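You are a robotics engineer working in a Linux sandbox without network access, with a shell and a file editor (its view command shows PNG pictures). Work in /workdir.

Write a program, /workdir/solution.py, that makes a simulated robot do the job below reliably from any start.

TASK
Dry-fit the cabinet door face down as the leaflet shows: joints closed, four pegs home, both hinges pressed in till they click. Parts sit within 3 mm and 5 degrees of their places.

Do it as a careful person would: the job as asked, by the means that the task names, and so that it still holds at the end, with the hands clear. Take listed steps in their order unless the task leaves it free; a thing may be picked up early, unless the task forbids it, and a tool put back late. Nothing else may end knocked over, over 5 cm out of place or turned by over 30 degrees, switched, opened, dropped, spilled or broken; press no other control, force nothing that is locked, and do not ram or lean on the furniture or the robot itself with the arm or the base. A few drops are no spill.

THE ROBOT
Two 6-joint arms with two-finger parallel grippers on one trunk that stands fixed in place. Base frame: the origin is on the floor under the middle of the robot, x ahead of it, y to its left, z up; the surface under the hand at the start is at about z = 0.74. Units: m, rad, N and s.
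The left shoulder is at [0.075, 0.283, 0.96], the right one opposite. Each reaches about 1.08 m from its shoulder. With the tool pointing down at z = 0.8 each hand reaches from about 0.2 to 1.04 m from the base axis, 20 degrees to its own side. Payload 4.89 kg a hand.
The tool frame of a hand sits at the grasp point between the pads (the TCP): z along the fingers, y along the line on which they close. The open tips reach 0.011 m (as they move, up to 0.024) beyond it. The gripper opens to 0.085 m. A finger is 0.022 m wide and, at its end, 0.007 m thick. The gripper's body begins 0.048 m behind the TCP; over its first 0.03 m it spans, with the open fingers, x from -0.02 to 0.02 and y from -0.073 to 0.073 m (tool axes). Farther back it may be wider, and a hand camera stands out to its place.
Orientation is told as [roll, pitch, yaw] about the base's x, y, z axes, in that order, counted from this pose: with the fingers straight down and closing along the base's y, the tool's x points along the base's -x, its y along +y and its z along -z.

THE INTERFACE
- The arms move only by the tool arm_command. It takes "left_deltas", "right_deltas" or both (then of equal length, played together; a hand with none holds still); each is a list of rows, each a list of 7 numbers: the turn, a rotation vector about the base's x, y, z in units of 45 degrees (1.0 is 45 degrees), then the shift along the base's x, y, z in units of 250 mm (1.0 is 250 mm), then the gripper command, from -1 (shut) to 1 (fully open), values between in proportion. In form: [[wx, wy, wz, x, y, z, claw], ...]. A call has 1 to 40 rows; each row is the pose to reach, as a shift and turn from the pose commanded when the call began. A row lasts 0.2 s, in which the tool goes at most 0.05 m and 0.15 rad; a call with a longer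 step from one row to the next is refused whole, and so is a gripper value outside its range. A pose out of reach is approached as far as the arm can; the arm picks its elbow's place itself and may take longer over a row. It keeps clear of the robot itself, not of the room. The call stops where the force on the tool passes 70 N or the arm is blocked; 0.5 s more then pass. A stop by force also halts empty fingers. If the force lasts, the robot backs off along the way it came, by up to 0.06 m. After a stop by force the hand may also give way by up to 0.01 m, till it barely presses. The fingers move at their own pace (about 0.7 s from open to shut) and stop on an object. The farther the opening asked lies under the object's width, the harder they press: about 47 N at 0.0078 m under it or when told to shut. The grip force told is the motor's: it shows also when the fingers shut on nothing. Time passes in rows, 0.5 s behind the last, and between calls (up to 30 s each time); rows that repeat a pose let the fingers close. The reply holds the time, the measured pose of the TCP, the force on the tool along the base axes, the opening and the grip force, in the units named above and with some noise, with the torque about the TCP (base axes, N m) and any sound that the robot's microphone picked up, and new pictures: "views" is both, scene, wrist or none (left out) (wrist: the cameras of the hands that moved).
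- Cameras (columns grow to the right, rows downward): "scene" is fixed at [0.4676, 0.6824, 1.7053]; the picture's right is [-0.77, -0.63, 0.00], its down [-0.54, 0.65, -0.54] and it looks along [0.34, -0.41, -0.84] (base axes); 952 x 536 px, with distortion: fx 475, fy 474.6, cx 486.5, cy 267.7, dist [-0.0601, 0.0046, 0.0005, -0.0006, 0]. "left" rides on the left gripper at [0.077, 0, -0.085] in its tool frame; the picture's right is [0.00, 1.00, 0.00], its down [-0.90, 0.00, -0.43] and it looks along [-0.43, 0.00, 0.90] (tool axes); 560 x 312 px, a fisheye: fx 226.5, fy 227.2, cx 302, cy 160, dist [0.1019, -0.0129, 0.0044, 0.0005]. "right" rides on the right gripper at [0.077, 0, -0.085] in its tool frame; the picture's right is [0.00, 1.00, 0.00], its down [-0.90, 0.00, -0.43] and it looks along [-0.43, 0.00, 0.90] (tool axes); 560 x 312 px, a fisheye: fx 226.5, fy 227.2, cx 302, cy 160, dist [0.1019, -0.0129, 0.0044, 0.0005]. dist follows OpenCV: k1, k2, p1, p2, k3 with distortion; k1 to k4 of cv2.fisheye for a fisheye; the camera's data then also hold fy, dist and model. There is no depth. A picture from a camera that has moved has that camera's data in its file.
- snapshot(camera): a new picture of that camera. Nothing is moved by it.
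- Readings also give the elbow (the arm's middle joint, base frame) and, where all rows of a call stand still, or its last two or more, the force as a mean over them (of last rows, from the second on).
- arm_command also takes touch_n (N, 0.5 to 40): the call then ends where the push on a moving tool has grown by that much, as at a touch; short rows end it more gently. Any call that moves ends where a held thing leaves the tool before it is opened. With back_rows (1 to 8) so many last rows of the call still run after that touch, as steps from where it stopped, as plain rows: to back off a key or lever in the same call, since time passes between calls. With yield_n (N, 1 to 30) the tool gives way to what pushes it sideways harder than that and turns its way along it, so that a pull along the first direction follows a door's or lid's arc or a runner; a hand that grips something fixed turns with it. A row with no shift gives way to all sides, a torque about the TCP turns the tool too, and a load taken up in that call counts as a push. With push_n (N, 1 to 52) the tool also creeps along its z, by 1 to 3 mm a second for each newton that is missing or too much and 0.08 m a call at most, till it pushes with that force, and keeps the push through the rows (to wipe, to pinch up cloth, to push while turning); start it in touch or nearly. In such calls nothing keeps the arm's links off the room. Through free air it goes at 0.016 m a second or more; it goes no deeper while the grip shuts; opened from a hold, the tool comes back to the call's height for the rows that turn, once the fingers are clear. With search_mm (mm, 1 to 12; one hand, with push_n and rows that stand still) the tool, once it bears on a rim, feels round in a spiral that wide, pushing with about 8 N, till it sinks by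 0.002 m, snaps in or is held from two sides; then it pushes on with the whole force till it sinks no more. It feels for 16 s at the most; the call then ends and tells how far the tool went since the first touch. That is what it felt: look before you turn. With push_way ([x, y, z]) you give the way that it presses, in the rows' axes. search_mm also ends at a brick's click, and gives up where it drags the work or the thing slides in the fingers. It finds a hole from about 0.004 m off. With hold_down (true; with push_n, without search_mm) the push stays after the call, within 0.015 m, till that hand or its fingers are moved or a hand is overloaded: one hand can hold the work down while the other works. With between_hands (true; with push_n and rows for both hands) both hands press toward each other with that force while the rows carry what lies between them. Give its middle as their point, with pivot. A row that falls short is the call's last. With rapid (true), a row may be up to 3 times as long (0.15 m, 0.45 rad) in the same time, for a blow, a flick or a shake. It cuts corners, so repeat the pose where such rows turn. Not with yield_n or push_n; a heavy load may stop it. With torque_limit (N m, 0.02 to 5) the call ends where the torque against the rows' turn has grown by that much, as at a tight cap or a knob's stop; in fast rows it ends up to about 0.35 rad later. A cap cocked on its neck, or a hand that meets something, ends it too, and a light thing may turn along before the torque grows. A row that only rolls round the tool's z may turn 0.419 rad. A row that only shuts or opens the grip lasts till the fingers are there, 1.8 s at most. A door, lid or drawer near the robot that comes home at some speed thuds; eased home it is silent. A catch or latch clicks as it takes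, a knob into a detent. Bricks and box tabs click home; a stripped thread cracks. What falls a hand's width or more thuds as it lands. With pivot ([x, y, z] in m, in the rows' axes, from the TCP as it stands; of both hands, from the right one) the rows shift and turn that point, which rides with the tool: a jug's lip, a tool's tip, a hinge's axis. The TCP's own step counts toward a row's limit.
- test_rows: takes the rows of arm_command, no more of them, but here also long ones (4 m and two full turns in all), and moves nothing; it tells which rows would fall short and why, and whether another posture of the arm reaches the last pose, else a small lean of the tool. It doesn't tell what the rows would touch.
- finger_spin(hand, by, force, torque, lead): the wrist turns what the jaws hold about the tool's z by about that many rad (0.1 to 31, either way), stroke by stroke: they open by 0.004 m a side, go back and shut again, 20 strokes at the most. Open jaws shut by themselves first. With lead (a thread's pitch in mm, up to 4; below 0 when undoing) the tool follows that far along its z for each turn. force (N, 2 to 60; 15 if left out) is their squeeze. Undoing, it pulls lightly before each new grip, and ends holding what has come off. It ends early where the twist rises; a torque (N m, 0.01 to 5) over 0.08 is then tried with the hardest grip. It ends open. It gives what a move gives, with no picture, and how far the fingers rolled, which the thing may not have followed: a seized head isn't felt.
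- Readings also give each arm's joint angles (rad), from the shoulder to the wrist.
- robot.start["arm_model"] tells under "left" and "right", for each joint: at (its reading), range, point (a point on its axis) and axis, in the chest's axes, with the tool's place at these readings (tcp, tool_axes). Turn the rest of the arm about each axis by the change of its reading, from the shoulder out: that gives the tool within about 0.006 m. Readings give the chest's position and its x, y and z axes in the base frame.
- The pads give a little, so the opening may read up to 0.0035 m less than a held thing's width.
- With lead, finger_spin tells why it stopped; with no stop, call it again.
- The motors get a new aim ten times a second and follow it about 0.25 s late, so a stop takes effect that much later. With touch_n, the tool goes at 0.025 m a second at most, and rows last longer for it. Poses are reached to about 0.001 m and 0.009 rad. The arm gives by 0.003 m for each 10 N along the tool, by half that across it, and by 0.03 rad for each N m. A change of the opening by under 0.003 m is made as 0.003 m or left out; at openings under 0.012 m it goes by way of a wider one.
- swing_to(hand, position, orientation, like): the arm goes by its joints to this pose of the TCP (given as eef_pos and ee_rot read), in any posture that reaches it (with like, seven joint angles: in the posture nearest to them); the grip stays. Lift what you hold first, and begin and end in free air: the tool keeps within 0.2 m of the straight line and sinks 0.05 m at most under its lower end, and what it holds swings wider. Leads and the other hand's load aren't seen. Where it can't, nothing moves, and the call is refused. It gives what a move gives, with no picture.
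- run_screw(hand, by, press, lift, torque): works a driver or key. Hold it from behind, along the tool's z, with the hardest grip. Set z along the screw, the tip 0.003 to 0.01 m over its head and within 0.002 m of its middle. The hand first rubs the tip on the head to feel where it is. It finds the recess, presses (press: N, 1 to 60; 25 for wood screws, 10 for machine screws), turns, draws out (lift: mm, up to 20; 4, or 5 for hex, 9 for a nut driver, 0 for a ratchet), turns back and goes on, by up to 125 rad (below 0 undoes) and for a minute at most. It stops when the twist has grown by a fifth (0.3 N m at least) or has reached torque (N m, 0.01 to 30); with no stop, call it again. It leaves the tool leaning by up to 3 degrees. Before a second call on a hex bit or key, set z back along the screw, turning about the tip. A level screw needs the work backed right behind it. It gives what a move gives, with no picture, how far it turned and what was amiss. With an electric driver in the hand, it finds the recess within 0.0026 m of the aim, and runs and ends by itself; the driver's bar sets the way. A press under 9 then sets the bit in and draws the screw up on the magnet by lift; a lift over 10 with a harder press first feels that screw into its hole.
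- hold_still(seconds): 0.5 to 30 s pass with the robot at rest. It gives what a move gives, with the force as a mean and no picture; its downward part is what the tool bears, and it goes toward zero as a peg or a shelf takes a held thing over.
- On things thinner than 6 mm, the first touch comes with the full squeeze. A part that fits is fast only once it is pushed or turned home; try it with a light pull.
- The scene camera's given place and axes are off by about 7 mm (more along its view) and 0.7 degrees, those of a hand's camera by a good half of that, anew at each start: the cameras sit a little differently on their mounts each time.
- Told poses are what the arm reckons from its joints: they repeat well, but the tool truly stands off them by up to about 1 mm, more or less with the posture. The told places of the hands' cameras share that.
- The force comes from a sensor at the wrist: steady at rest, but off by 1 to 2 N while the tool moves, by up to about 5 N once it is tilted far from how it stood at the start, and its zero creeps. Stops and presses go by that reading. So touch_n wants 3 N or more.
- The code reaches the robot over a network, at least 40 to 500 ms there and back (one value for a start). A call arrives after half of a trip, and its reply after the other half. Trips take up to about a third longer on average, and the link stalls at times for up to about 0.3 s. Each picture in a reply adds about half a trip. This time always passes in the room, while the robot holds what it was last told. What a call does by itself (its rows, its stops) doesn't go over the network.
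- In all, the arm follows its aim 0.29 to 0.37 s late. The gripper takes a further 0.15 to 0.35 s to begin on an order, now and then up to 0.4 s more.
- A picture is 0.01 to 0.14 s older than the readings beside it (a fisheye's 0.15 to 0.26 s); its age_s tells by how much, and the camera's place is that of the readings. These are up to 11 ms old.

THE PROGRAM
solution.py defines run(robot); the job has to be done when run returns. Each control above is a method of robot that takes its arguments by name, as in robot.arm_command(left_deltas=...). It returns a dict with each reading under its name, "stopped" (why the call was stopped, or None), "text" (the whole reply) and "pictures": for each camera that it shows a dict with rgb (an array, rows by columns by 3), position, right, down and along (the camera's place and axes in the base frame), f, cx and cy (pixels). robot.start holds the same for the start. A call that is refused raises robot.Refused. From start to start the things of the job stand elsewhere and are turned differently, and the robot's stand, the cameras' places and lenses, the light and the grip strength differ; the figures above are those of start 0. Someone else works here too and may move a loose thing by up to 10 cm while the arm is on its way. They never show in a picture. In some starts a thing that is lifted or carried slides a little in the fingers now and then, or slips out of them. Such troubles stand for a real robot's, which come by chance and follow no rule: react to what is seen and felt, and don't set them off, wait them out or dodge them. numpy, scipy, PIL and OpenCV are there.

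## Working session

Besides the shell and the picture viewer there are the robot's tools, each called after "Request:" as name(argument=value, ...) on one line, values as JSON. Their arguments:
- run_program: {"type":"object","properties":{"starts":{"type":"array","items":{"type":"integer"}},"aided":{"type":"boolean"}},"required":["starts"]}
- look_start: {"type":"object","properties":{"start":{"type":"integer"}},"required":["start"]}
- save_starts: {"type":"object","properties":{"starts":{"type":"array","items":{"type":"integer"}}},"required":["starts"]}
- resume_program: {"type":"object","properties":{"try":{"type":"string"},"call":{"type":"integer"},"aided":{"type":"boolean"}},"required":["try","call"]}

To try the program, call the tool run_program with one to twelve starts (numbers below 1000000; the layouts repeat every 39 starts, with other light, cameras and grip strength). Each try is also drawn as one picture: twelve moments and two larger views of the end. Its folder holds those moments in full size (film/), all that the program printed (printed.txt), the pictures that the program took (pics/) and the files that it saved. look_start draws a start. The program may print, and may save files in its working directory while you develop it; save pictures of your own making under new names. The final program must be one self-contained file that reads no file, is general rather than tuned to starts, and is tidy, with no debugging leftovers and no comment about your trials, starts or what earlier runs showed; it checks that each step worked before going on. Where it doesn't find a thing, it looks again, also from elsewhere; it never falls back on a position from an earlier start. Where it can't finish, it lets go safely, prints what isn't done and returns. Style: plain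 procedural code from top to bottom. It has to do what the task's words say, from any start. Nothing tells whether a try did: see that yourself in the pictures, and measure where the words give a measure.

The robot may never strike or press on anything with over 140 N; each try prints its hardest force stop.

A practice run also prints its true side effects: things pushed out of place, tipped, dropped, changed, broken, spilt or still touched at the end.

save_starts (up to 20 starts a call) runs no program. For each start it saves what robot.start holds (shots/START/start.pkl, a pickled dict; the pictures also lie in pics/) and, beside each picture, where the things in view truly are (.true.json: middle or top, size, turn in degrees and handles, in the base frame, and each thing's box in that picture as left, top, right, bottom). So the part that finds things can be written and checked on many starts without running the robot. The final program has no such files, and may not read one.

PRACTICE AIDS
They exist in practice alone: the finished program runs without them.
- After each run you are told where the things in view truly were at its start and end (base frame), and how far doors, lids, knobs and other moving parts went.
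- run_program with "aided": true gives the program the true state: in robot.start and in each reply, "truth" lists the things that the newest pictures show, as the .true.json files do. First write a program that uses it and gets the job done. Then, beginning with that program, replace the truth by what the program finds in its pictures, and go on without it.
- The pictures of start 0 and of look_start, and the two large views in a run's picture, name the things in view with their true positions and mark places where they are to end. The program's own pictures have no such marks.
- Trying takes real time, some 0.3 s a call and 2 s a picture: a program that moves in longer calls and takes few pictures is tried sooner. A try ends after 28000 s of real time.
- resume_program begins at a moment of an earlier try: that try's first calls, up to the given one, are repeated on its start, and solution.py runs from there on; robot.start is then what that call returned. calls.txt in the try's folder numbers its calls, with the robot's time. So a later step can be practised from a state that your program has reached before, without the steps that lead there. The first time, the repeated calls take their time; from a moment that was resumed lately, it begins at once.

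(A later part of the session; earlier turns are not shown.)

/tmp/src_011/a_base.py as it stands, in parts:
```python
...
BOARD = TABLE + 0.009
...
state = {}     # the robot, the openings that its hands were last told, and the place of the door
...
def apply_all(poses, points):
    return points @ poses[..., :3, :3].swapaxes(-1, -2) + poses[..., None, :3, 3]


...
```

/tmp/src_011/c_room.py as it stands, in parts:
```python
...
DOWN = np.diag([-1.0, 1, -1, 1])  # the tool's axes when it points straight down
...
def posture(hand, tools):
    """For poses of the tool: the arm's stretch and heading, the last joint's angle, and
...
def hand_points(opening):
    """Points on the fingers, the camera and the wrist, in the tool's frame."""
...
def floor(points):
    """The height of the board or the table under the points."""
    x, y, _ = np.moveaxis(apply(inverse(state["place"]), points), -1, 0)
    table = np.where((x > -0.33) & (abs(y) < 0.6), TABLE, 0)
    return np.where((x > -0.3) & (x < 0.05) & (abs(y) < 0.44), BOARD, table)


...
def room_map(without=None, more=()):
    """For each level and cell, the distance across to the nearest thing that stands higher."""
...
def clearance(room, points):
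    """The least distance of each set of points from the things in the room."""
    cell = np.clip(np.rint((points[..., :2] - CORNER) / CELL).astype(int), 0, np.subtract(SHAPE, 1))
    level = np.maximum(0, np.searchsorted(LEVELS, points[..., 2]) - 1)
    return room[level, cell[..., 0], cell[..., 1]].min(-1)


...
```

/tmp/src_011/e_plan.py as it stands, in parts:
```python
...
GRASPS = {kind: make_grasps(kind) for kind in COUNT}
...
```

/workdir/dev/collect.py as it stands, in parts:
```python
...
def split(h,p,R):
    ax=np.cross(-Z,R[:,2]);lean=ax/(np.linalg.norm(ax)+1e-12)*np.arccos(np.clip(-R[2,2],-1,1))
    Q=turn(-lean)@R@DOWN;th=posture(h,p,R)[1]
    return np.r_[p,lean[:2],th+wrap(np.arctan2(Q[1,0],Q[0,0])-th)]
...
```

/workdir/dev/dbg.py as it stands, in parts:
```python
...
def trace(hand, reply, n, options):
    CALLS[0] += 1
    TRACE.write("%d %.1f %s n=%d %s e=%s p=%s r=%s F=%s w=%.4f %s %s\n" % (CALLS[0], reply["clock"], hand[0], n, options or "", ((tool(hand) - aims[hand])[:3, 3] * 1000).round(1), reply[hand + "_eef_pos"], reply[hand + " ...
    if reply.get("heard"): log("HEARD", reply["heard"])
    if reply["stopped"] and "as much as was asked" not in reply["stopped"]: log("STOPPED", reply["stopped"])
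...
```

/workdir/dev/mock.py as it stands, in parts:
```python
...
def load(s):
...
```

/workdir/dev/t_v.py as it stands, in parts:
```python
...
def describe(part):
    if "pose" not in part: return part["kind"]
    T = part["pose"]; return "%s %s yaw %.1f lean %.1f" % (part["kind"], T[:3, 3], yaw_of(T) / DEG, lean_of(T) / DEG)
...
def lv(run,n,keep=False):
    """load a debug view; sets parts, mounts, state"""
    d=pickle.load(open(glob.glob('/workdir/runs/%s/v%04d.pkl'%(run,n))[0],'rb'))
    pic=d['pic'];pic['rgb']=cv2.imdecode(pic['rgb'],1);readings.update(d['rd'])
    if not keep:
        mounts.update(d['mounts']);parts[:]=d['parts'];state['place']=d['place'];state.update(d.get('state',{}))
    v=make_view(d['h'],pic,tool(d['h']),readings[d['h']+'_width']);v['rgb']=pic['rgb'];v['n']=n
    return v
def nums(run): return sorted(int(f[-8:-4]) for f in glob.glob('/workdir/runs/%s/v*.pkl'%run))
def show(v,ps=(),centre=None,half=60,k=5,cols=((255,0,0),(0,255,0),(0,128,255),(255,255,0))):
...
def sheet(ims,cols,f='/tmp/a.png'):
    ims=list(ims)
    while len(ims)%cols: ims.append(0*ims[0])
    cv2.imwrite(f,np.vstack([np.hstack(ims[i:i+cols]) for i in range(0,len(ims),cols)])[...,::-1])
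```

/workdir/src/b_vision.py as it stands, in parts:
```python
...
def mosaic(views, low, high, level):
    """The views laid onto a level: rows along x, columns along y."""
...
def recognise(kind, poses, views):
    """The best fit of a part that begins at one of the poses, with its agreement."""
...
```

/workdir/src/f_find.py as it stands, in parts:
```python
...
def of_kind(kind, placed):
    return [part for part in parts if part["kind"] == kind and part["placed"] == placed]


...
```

```bash
cd /workdir; grep -h "^##" runs/011_start43/trace.txt | grep -E "hinge \[|hinge 0|candidates hinge |TROUBLE|take " | grep -v "stile" | sed 's/  */ /g' | cut -c4-170 | head -22; cat > /tmp/t.py <<'E'
exec(open('/workdir/dev/t_v.py').read())
import re
run='011_start43';t=open('runs/%s/trace.txt'%run).read();ns=nums(run);ims=[]
for m in list(re.finditer(r'## \[(\d+) \d+s\] confirm hinge ([\d.]+) .*?\[(.*?)\]',t))[:4]:
    n=int(m[1]);p=np.array(m[3].split(),float)
    vs=[lv(run,k) for k in [k for k in ns if k<=n][-2:]]
    h=min(of_kind('hinge',False),key=lambda q:np.linalg.norm(q['pose'][:3,3]-p));f=recognise('hinge',[h['pose']],vs)
    ims+=[show(v,[f],p,55,3) for v in vs]
sheet(ims,4)
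E
python3 /tmp/t.py
```

```text
[48 83s] candidates hinge [(0.99), (0.95), (0.55), (0.48), (0.36), (0.35), (0.26)]
[48 83s] found hinge [0.7132 0.3471 0.7613] yaw 48.9 lean 103.2
[48 83s] found hinge [0.8105 0.3625 0.7604] yaw 178.4 lean 105.1
[48 83s] take plank [0.8282 0.1899 0.761 ] yaw 176.7 lean 0.0 left cost 4.9 tool [0.828 0.19 0.772] [ 0. -0. -93.] -> [0.903 0.552 0.772] [ 0. 0. 90.] True
[62 139s] take rail [0.6341 0.1876 0.768 ] yaw 161.3 lean 0.0 left cost 0.5 tool [0.634 0.188 0.774] [ 0. -0. -109.] -> [0.757 0.104 0.774] [-0. -0. 0.] True
[67 149s] take rail [0.6345 0.1878 0.768 ] yaw -18.7 lean 0.0 left cost 0.5 tool [0.635 0.188 0.774] [-0. 0. 71.] -> [0.757 0.104 0.774] [-0. -0. 0.] True
[85 179s] take rail [0.7563 0.1052 0.7663] yaw 90.4 lean 6.2 right cost 2.9 tool [0.756 0.106 0.775] [ 6. -0. -180.] -> [0.757 0.104 0.777] [-0. -0. 0.] True
[91 193s] take rail [0.7558 0.1052 0.768 ] yaw -89.8 lean 0.0 left cost 0.4 tool [0.756 0.105 0.774] [-0. 0. 0.] -> [0.757 0.104 0.774] [-0. -0. 0.] True
[111 227s] take rail [0.7569 0.1058 0.7667] yaw 89.6 lean 5.8 right cost 2.9 tool [0.757 0.107 0.776] [ 6. -0. 180.] -> [0.757 0.104 0.777] [-0. -0. 0.] True
[117 241s] take rail [0.756 0.1056 0.768 ] yaw -90.5 lean 0.0 left cost 0.4 tool [0.756 0.106 0.774] [-0. -0. -1.] -> [0.757 0.104 0.774] [-0. -0. 0.] True
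[152 303s] take hinge [0.7132 0.3471 0.7613] yaw 48.9 lean 103.2 left cost 0.8 tool [0.712 0.345 0.781] [ 2. 1. 49.] -> [0.772 0.737 0.771] [ 0. 0. 150.] True
[156 310s] confirm hinge 0.93 hinge [0.7141 0.3468 0.7604] yaw 47.8 lean 103.5 moved [ 1. -0.3 -0.9] -1.12deg
[167 329s] take hinge [0.8105 0.3625 0.7604] yaw 178.4 lean 105.1 left cost 0.7 tool [0.814 0.363 0.78 ] [-2. 1. -2.] -> [0.672 0.586 0.78 ] [0. 0. 0.] True
[172 339s] confirm hinge 0.9 hinge [0.8071 0.3603 0.7636] yaw 179.6 lean 99.3 moved [-3.4 -2.2 3.2] 2.20deg
[172 339s] take hinge [0.8071 0.3603 0.7636] yaw 179.6 lean 99.3 left cost 0.7 tool [0.809 0.367 0.782] [-19. -4. 1.] -> [0.672 0.586 0.78 ] [0. 0. 0.] True
[177 345s] confirm hinge 0.72 hinge [0.8101 0.3602 0.7589] yaw -178.5 lean 100.0 moved [ 3. -0.1 -4.7] 1.61deg
[179 350s] TROUBLE a finger met something beside the hinge
[206 387s] candidates hinge [(0.99), (0.94), (0.54), (0.36), (0.32), (0.32), (0.27)]
[206 387s] found hinge [0.8106 0.362 0.7613] yaw 179.9 lean 105.3
[206 387s] found hinge [0.7694 0.7382 0.7513] yaw 150.9 lean 102.9
[206 387s] take hinge [0.8106 0.362 0.7613] yaw 179.9 lean 105.3 left cost 0.7 tool [0.814 0.364 0.78 ] [-7. 1. -0.] -> [0.634 0.566 0.78 ] [ 0. 0. -120.] True
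[211 426s] confirm hinge 0.78 hinge [0.8075 0.3604 0.7617] yaw -179.4 lean 99.7 moved [-3. -1.7 0.4] 1.88deg
```

View /tmp/a.png

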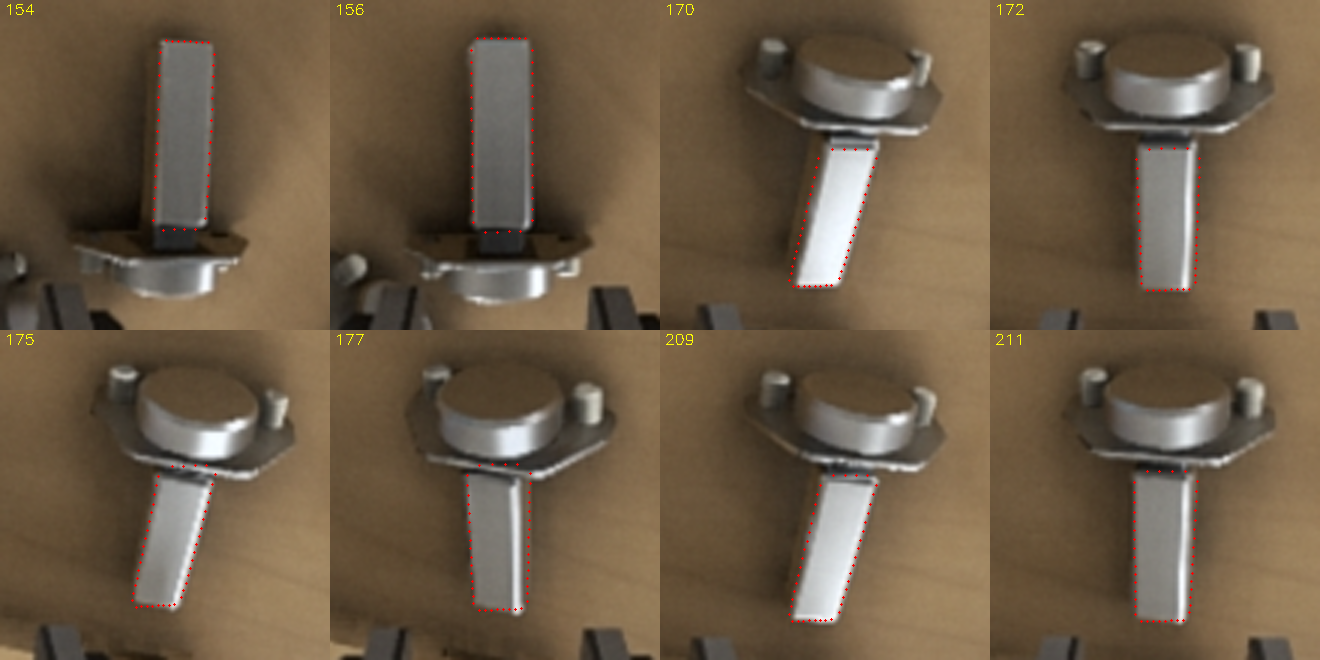

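```bash
cd /workdir; grep -h "^##" runs/011_start46/trace.txt | sed -n '/\[768 /,/\[800 /p' | sed 's/  */ /g' | cut -c4-170; cat > /tmp/t.py <<'E'
exec(open('/workdir/dev/t_v.py').read())
run='011_start46';ns=[n for n in nums(run) if n>772][:12]
vs=[lv(run,n) for n in ns];lv(run,[n for n in nums(run) if n>800][0])
h=of_kind('hinge',False)[0];print(describe(h),state['place'][:3,3],state['leaflet'][:3,3])
room=room_map(h);G=GRASPS['hinge'][0];T=h['pose']@G;pts=hand_points(0.031)
for hand in ('left',):
    st,_,roll,hs=posture(hand,T)
    for i in range(len(G)):
        P=np.concatenate([apply_all(T[i],pts),hs[i]]);print(i,(Rotation.from_matrix((T[i]@DOWN)[:3,:3]).as_euler('xyz',degrees=True)).round(),'st %.3f roll %.2f gap %.3f above %.4f'%(st[i],roll[i],clearance(room,P),(P[:,2]-floor(P)).min()))
CELL=0.001
m=mosaic(vs,(0.75,0.1),(1.15,0.75),BOARD+0.01);cv2.imwrite('/tmp/a.png',np.clip(m*1.3,0,255).astype(np.uint8)[::-1,::-1,::-1])
E
python3 /tmp/t.py
```

```text
[768 1526s] HEARD snap
[768 1526s] press [0.9017 0.0567 0.8029] F [-6.7 2.5 37.5] snap
[768 1526s] hinge at [-1.1 0.2 0.8] 0.09deg True
[772 1530s] ==== step hinge cpu 145
[772 1530s] TROUBLE there is no way to move the hinge
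[799 1575s] candidates hinge [(0.96), (0.62), (0.43), (0.43), (0.3), (0.29), (0.26)]
[799 1575s] found hinge [0.9637 0.424 0.7588] yaw -96.0 lean 110.1
[799 1575s] ==== step hinge cpu 156
[799 1575s] TROUBLE there is no way to move the hinge
[827 1629s] candidates hinge [(0.94), (0.45), (0.42), (0.39), (0.36), (0.34), (0.24)]
[827 1629s] found hinge [0.9654 0.4237 0.7569] yaw -92.2 lean 105.7
[827 1629s] ==== step hinge cpu 167
[827 1629s] TROUBLE there is no way to move the hinge
[855 1683s] candidates hinge [(0.95), (0.55), (0.51), (0.34), (0.33), (0.29), (0.28)]
[855 1683s] found hinge [0.9653 0.4238 0.7574] yaw -95.0 lean 108.9
[855 1683s] ==== step hinge cpu 178
[855 1683s] TROUBLE there is no way to move the hinge
[883 1736s] candidates hinge [(0.96), (0.58), (0.46), (0.45), (0.29), (0.26), (0.25)]
[883 1736s] found hinge [0.9634 0.424 0.7591] yaw -97.1 lean 110.7
[883 1736s] ==== step hinge cpu 189
[883 1736s] TROUBLE there is no way to move the hinge
hinge [0.9637 0.424  0.7588] yaw -96.0 lean 110.1 [0.9007 0.1309 0.768 ] [0.9007 0.1309 0.768 ]
0 [-25. -56. -75.] st 0.903 roll -2.23 gap 0.057 above -0.0135
1 [-15. -26. -89.] st 0.880 roll -1.94 gap 0.063 above 0.0065
2 [-14.  -7. -94.] st 0.867 roll -1.84 gap 0.051 above 0.0068
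3 [-14.  -7. -94.] st 0.868 roll -1.84 gap 0.053 above 0.0106
4 [-14.   8. -98.] st 0.859 roll -1.78 gap 0.010 above 0.0088
5 [ -15.   23. -102.] st 0.850 roll -1.73 gap 0.000 above 0.0072
6 [-161.  -43.   71.] st 1.047 roll 2.22 gap 0.055 above -0.2123
7 [-163.  -35.   74.] st 1.049 roll 2.12 gap 0.057 above -0.2286
8 [-164.  -28.   76.] st 1.049 roll 2.04 gap 0.042 above -0.2514
9 [-73. -76. -23.] st 0.949 roll -2.78 gap 0.059 above -0.0675
10 [ 25.  56. 105.] st 0.903 roll 0.91 gap 0.057 above 0.0050
11 [15. 26. 91.] st 0.880 roll 1.20 gap 0.033 above 0.0065
12 [14.  7. 86.] st 0.867 roll 1.30 gap 0.008 above 0.0068
13 [14.  7. 86.] st 0.868 roll 1.30 gap 0.006 above 0.0106
14 [14. -8. 82.] st 0.859 roll 1.36 gap 0.006 above 0.0088
15 [ 15. -23.  78.] st 0.850 roll 1.41 gap 0.000 above 0.0072
16 [ 161.   43. -109.] st 1.047 roll -0.92 gap 0.055 above -0.2123
17 [ 163.   35. -106.] st 1.049 roll -1.02 gap 0.057 above -0.2286
18 [ 164.   28. -104.] st 1.049 roll -1.10 gap 0.057 above -0.2514
19 [ 73.  76. 157.] st 0.949 roll 0.37 gap 0.059 above -0.0215
```

```bash
cd /workdir; grep -h "^##" runs/011_start46/trace.txt | grep -E "found hinge|take hinge" | sed 's/  */ /g' | cut -c4-170 | head -12; python3 - <<'E'
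import json,glob
for s in range(39):
    th={}
    for f in glob.glob('/workdir/shots/%d/pics/*.true.json'%s):
        for t in json.load(open(f))['things']: th[(t['name'],tuple(t['centre']))]=t
    hs=[t for (n,_),t in th.items() if 'hinge' in n and 'stile' not in n];st=[t for (n,_),t in th.items() if n=='hinge stile']
    print(s,st[0]['centre'][:2],[(*t['centre'][:2],t['yaw']) for t in hs],end=' | ' if s%2==0 else '\n')
E
sed -n 1,200p dev/mock.py | head -70
```

```text
[48 90s] found hinge [0.9624 0.4244 0.759 ] yaw -98.9 lean 111.4
[48 90s] found hinge [0.9075 0.5174 0.7617] yaw 128.4 lean 102.5
[188 365s] found hinge [0.9072 0.517 0.7625] yaw 128.9 lean 103.8
[188 365s] found hinge [0.9645 0.4243 0.7566] yaw -91.3 lean 104.4
[297 564s] found hinge [0.9634 0.4248 0.7584] yaw -97.4 lean 110.1
[297 564s] found hinge [0.9071 0.517 0.7627] yaw 129.7 lean 104.4
[707 1403s] take hinge [0.9071 0.517 0.7627] yaw 129.7 lean 104.4 left cost 5.8 tool [0.909 0.518 0.784] [ 6. 15. 131.] -> [0.636 0.453 0.782] [ 0. 15. -60.] False
[724 1442s] take hinge [0.6365 0.4526 0.761 ] yaw -60.0 lean 104.0 left cost 3.6 tool [0.632 0.46 0.776] [ 0. -52. -60.] -> [0.622 0.546 0.792] [ 0. 52. 150.] False
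[744 1482s] take hinge [0.6362 0.5375 0.788 ] yaw 150.0 lean 0.0 left cost 0.9 tool [0.637 0.537 0.795] [ 0. -25. 150.] -> [0.902 0.056 0.802] [ 0. -25. -0.] True
[799 1575s] found hinge [0.9637 0.424 0.7588] yaw -96.0 lean 110.1
[827 1629s] found hinge [0.9654 0.4237 0.7569] yaw -92.2 lean 105.7
[855 1683s] found hinge [0.9653 0.4238 0.7574] yaw -95.0 lean 108.9
import sys,glob,json,time,os
os.chdir('/tmp')
for f in sorted(glob.glob('/workdir/src/[a-z]_*.py')): exec(compile(open(f).read(),f,'exec'))
exec(open('/workdir/dev/dbg.py').read());RESUME=None;MAX_TROUBLES=0
V=os.environ.get('V');LOG=[]
def log(*a):
    LOG.append(a)
    if V or a[0]=='awkward travel' or (a[0]=='take' and a[4]>6): print('   ',*a)
checkpoint=lambda k:None;trace=lambda *a:None
class Bot:
    class Refused(Exception): pass
    def __init__(s):
        s.start={};s.rows=0;s.calls=0
        for h in SIDE: s.start.update({h+'_eef_pos':[.58,.32*SIDE[h],1.04],h+'_ee_rot':[0,0,0],h+'_width':.085,h+'_contact_force':[0,0,0]})
    def arm_command(s,**k):
        h=[x for x in SIDE if x+'_deltas' in k][0];rows=np.array(k[h+'_deltas']);T=tool(h);s.rows+=len(rows);s.calls+=1
        assert len(rows)<=40
        P=np.vstack([np.zeros(7),rows])
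        assert np.linalg.norm(np.diff(P[:,3:6],axis=0),axis=1).max()*.25<=.05
        assert max(np.linalg.norm(turn_vector(turn(a[:3]*45*DEG)@turn(b[:3]*45*DEG).T)) for a,b in zip(P,P[1:]))<=.15
        T[:3,3]+=rows[-1,3:6]*.25;T[:3,:3]=turn(rows[-1,:3]*45*DEG)@T[:3,:3]
        w=state[h] or THICKNESS[CUR[0]]
        return {'stopped':None,'text':'',h+'_eef_pos':T[:3,3],h+'_ee_rot':Rotation.from_matrix((T@DOWN)[:3,:3]).as_euler('xyz'),h+'_width':w}
CUR=[None];PICS=[0]
def picture(h): PICS[0]+=1
def confirm(p,v): CUR[0]=p['kind'];return True
def remeasure(p,v):
    if 'place' in p: p['pose']=door()@p['place']
def press(hand,*a):
    state['sounds']='snap';p=[q for q in parts if q['placed'] and not q['home']][0];move(hand,p['pose']@p['grasp'])
def survey(*a): pass
KN={'grooved rail':'rail','beadboard plank':'plank','cup hinge':'hinge','plain stile':'plain stile'}
def load(s):
    t=json.load(open(f'/workdir/shots/{s}/pics/000_scene.true.json'));t=t if isinstance(t,list) else t['things']
    b=[o for o in t if o['name']=='door parts board'][0]['centre']
    state['place']=frame([b[0]+.125,b[1],.768]);parts[:]=[dict(kind='hinge stile',pose=state['place'],placed=True,home=True)]
    state['leaflet']=state['place']
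    for o in t:
        k=KN.get(o['name'])
        if not k: continue
        yaw=(o['yaw']+(0 if k=='rail' else 90))*DEG
        if k=='hinge': T=frame(o['centre'],yaw,-o['tilt']*DEG)
        else:
            best=None
            for az in np.arange(0,360,10)*DEG:
                T=frame(o['centre'],yaw);T[:3,:3]=turn(np.array([np.cos(az),np.sin(az),0])*o['tilt']*DEG)@T[:3,:3];T=T@frame([0,0,WOOD[k][2]/2])
                q=apply(T,body(k));c=(q[:,2]-floor(q)).min()
                if best is None or c>best[0]: best=(c,T)
            T=best[1]
        parts.append(dict(kind=k,pose=T,placed=False))
    for i in range(4): parts.append(dict(kind='peg',pose=state['place']@frame([0,-.2-.04*i,.001]),placed=False))
    state['holder']=[state['place']@frame([0,-.2-.04*i,0]) for i in range(4)]
for s in map(int,sys.argv[1:]):
    parts.clear();LOG.clear();PICS[0]=0;t0=time.time();b=Bot()
    FITS['hinge stile']=lambda:load(s);state.clear()
    run(b)
    T=[l for l in LOG if l[0]=='take']
    print(s,'takes',len(T),'maxcost',max(l[4] for l in T),'calls',b.calls,'rows',b.rows,'pics',PICS[0],'cpu',round(time.time()-t0),flush=True)Traceback (most recent call last):
  File "<stdin>", line 7, in <module>
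IndexError: list index out of range
```

```bash
cd /workdir; python3 - <<'E'
import json,glob
for s in range(39):
    th=json.load(open('/workdir/shots/%d/pics/000_scene.true.json'%s))['things']
    b=[o for o in th if o['name']=='door parts board'][0]['centre']
    hs=[t for t in th if t['name']=='cup hinge']
    print(s,round(b[0]+.125,2),round(b[1],2),[(*t['centre'][:2],int(t['yaw']),t['tilt']) for t in hs if t['centre'][0]>0.84 or t['tilt']<100 or t['tilt']>108],end=' | ' if s%3!=2 else '\n')
E
grep -h "found hinge" runs/011_start46/trace.txt | head -0; ls runs/011_start46 | grep -v "pkl"; python3 - <<'E'
import json
for t in json.load(open('/workdir/shots/7/pics/000_scene.true.json'))['things']: print(t['name'],t['centre'],t['yaw'],t['tilt']) if 'centre' in t and ('hinge' in t['name'] or 'rail' in t['name']) else 0
E
```

```text
0 0.9 0.18 [(0.894, 0.635, -89, 107)] | 1 0.9 0.13 [(0.905, 0.348, -140, 104)] | 2 0.9 0.13 [(0.953, 0.52, 78, 112)]
3 0.9 0.13 [(0.91, 0.518, 171, 104)] | 4 0.9 0.23 [] | 5 0.9 0.18 [(0.946, 0.457, 50, 111)]
6 0.9 0.13 [(0.934, 0.393, -73, 98), (0.969, 0.51, 114, 112)] | 7 0.9 0.13 [(0.963, 0.422, 175, 107), (0.907, 0.515, 38, 104)] | 8 0.9 0.13 [(0.899, 0.559, 109, 104)]
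9 0.9 0.13 [(0.903, 0.535, -98, 104)] | 10 0.9 0.08 [(0.901, 0.32, -90, 0)] | 11 0.9 0.13 [(0.932, 0.473, 88, 109)]
12 0.9 0.18 [(0.835, 0.289, 93, 99)] | 13 0.95 0.03 [(0.948, 0.245, 115, 104)] | 14 0.9 0.18 [(0.947, 0.49, -125, 96), (0.905, 0.64, 106, 107)]
15 0.9 0.18 [(0.89, 0.461, 115, 104), (0.909, 0.612, -157, 112)] | 16 0.9 0.18 [(0.883, 0.467, -18, 104)] | 17 0.9 0.18 [(0.884, 0.478, -137, 104)]
18 0.9 0.13 [(0.907, 0.524, 78, 104)] | 19 0.9 0.08 [] | 20 0.9 0.18 [(0.964, 0.58, 170, 108)]
21 0.9 0.13 [(0.905, 0.326, -31, 104), (0.94, 0.526, -116, 96)] | 22 0.9 0.13 [] | 23 0.9 0.13 [(0.914, 0.345, 20, 104), (0.947, 0.457, -136, 99)]
24 0.9 0.18 [(0.943, 0.608, -177, 112)] | 25 0.9 0.08 [(0.934, 0.395, 0, 104)] | 26 0.9 0.08 [(0.931, 0.445, 4, 104)]
27 0.9 0.13 [(0.946, 0.465, -66, 96)] | 28 0.9 0.13 [(0.942, 0.566, 171, 112), (0.96, 0.443, 27, 112)] | 29 0.9 0.18 [(0.951, 0.57, -28, 99)]
30 0.9 0.23 [(0.911, 0.554, 110, 104), (0.933, 0.66, -177, 112)] | 31 0.9 0.13 [(0.873, 0.586, -88, 107)] | 32 0.9 0.13 [(0.93, 0.426, -80, 98), (0.896, 0.509, -3, 104)]
33 0.9 0.13 [(0.95, 0.381, -76, 96)] | 34 0.9 0.13 [(0.903, 0.329, -77, 104), (0.945, 0.418, -173, 104)] | 35 0.9 0.08 [(0.708, 0.511, -45, 99)]
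36 0.95 0.03 [(0.877, 0.162, -91, 104), (0.768, 0.183, 166, 93)] | 37 0.9 0.13 [(0.937, 0.56, -111, 98), (0.94, 0.391, -49, 99)] | 38 0.9 0.13 [(0.834, 0.02, 75, 98), (0.9, 0.569, 129, 112)]
calls.txt
film
film.png
pics
printed.txt
solution.py
trace.txt
grooved rail [0.69, -0.046, 0.758] 60.0 0
grooved rail [0.735, -0.17, 0.758] 90.0 0
cup hinge [0.963, 0.422, 0.756] 175.0 107
cup hinge [0.907, 0.515, 0.761] 38.0 104
hinge stile [0.9, 0.13, 0.758] -90.0 0
```

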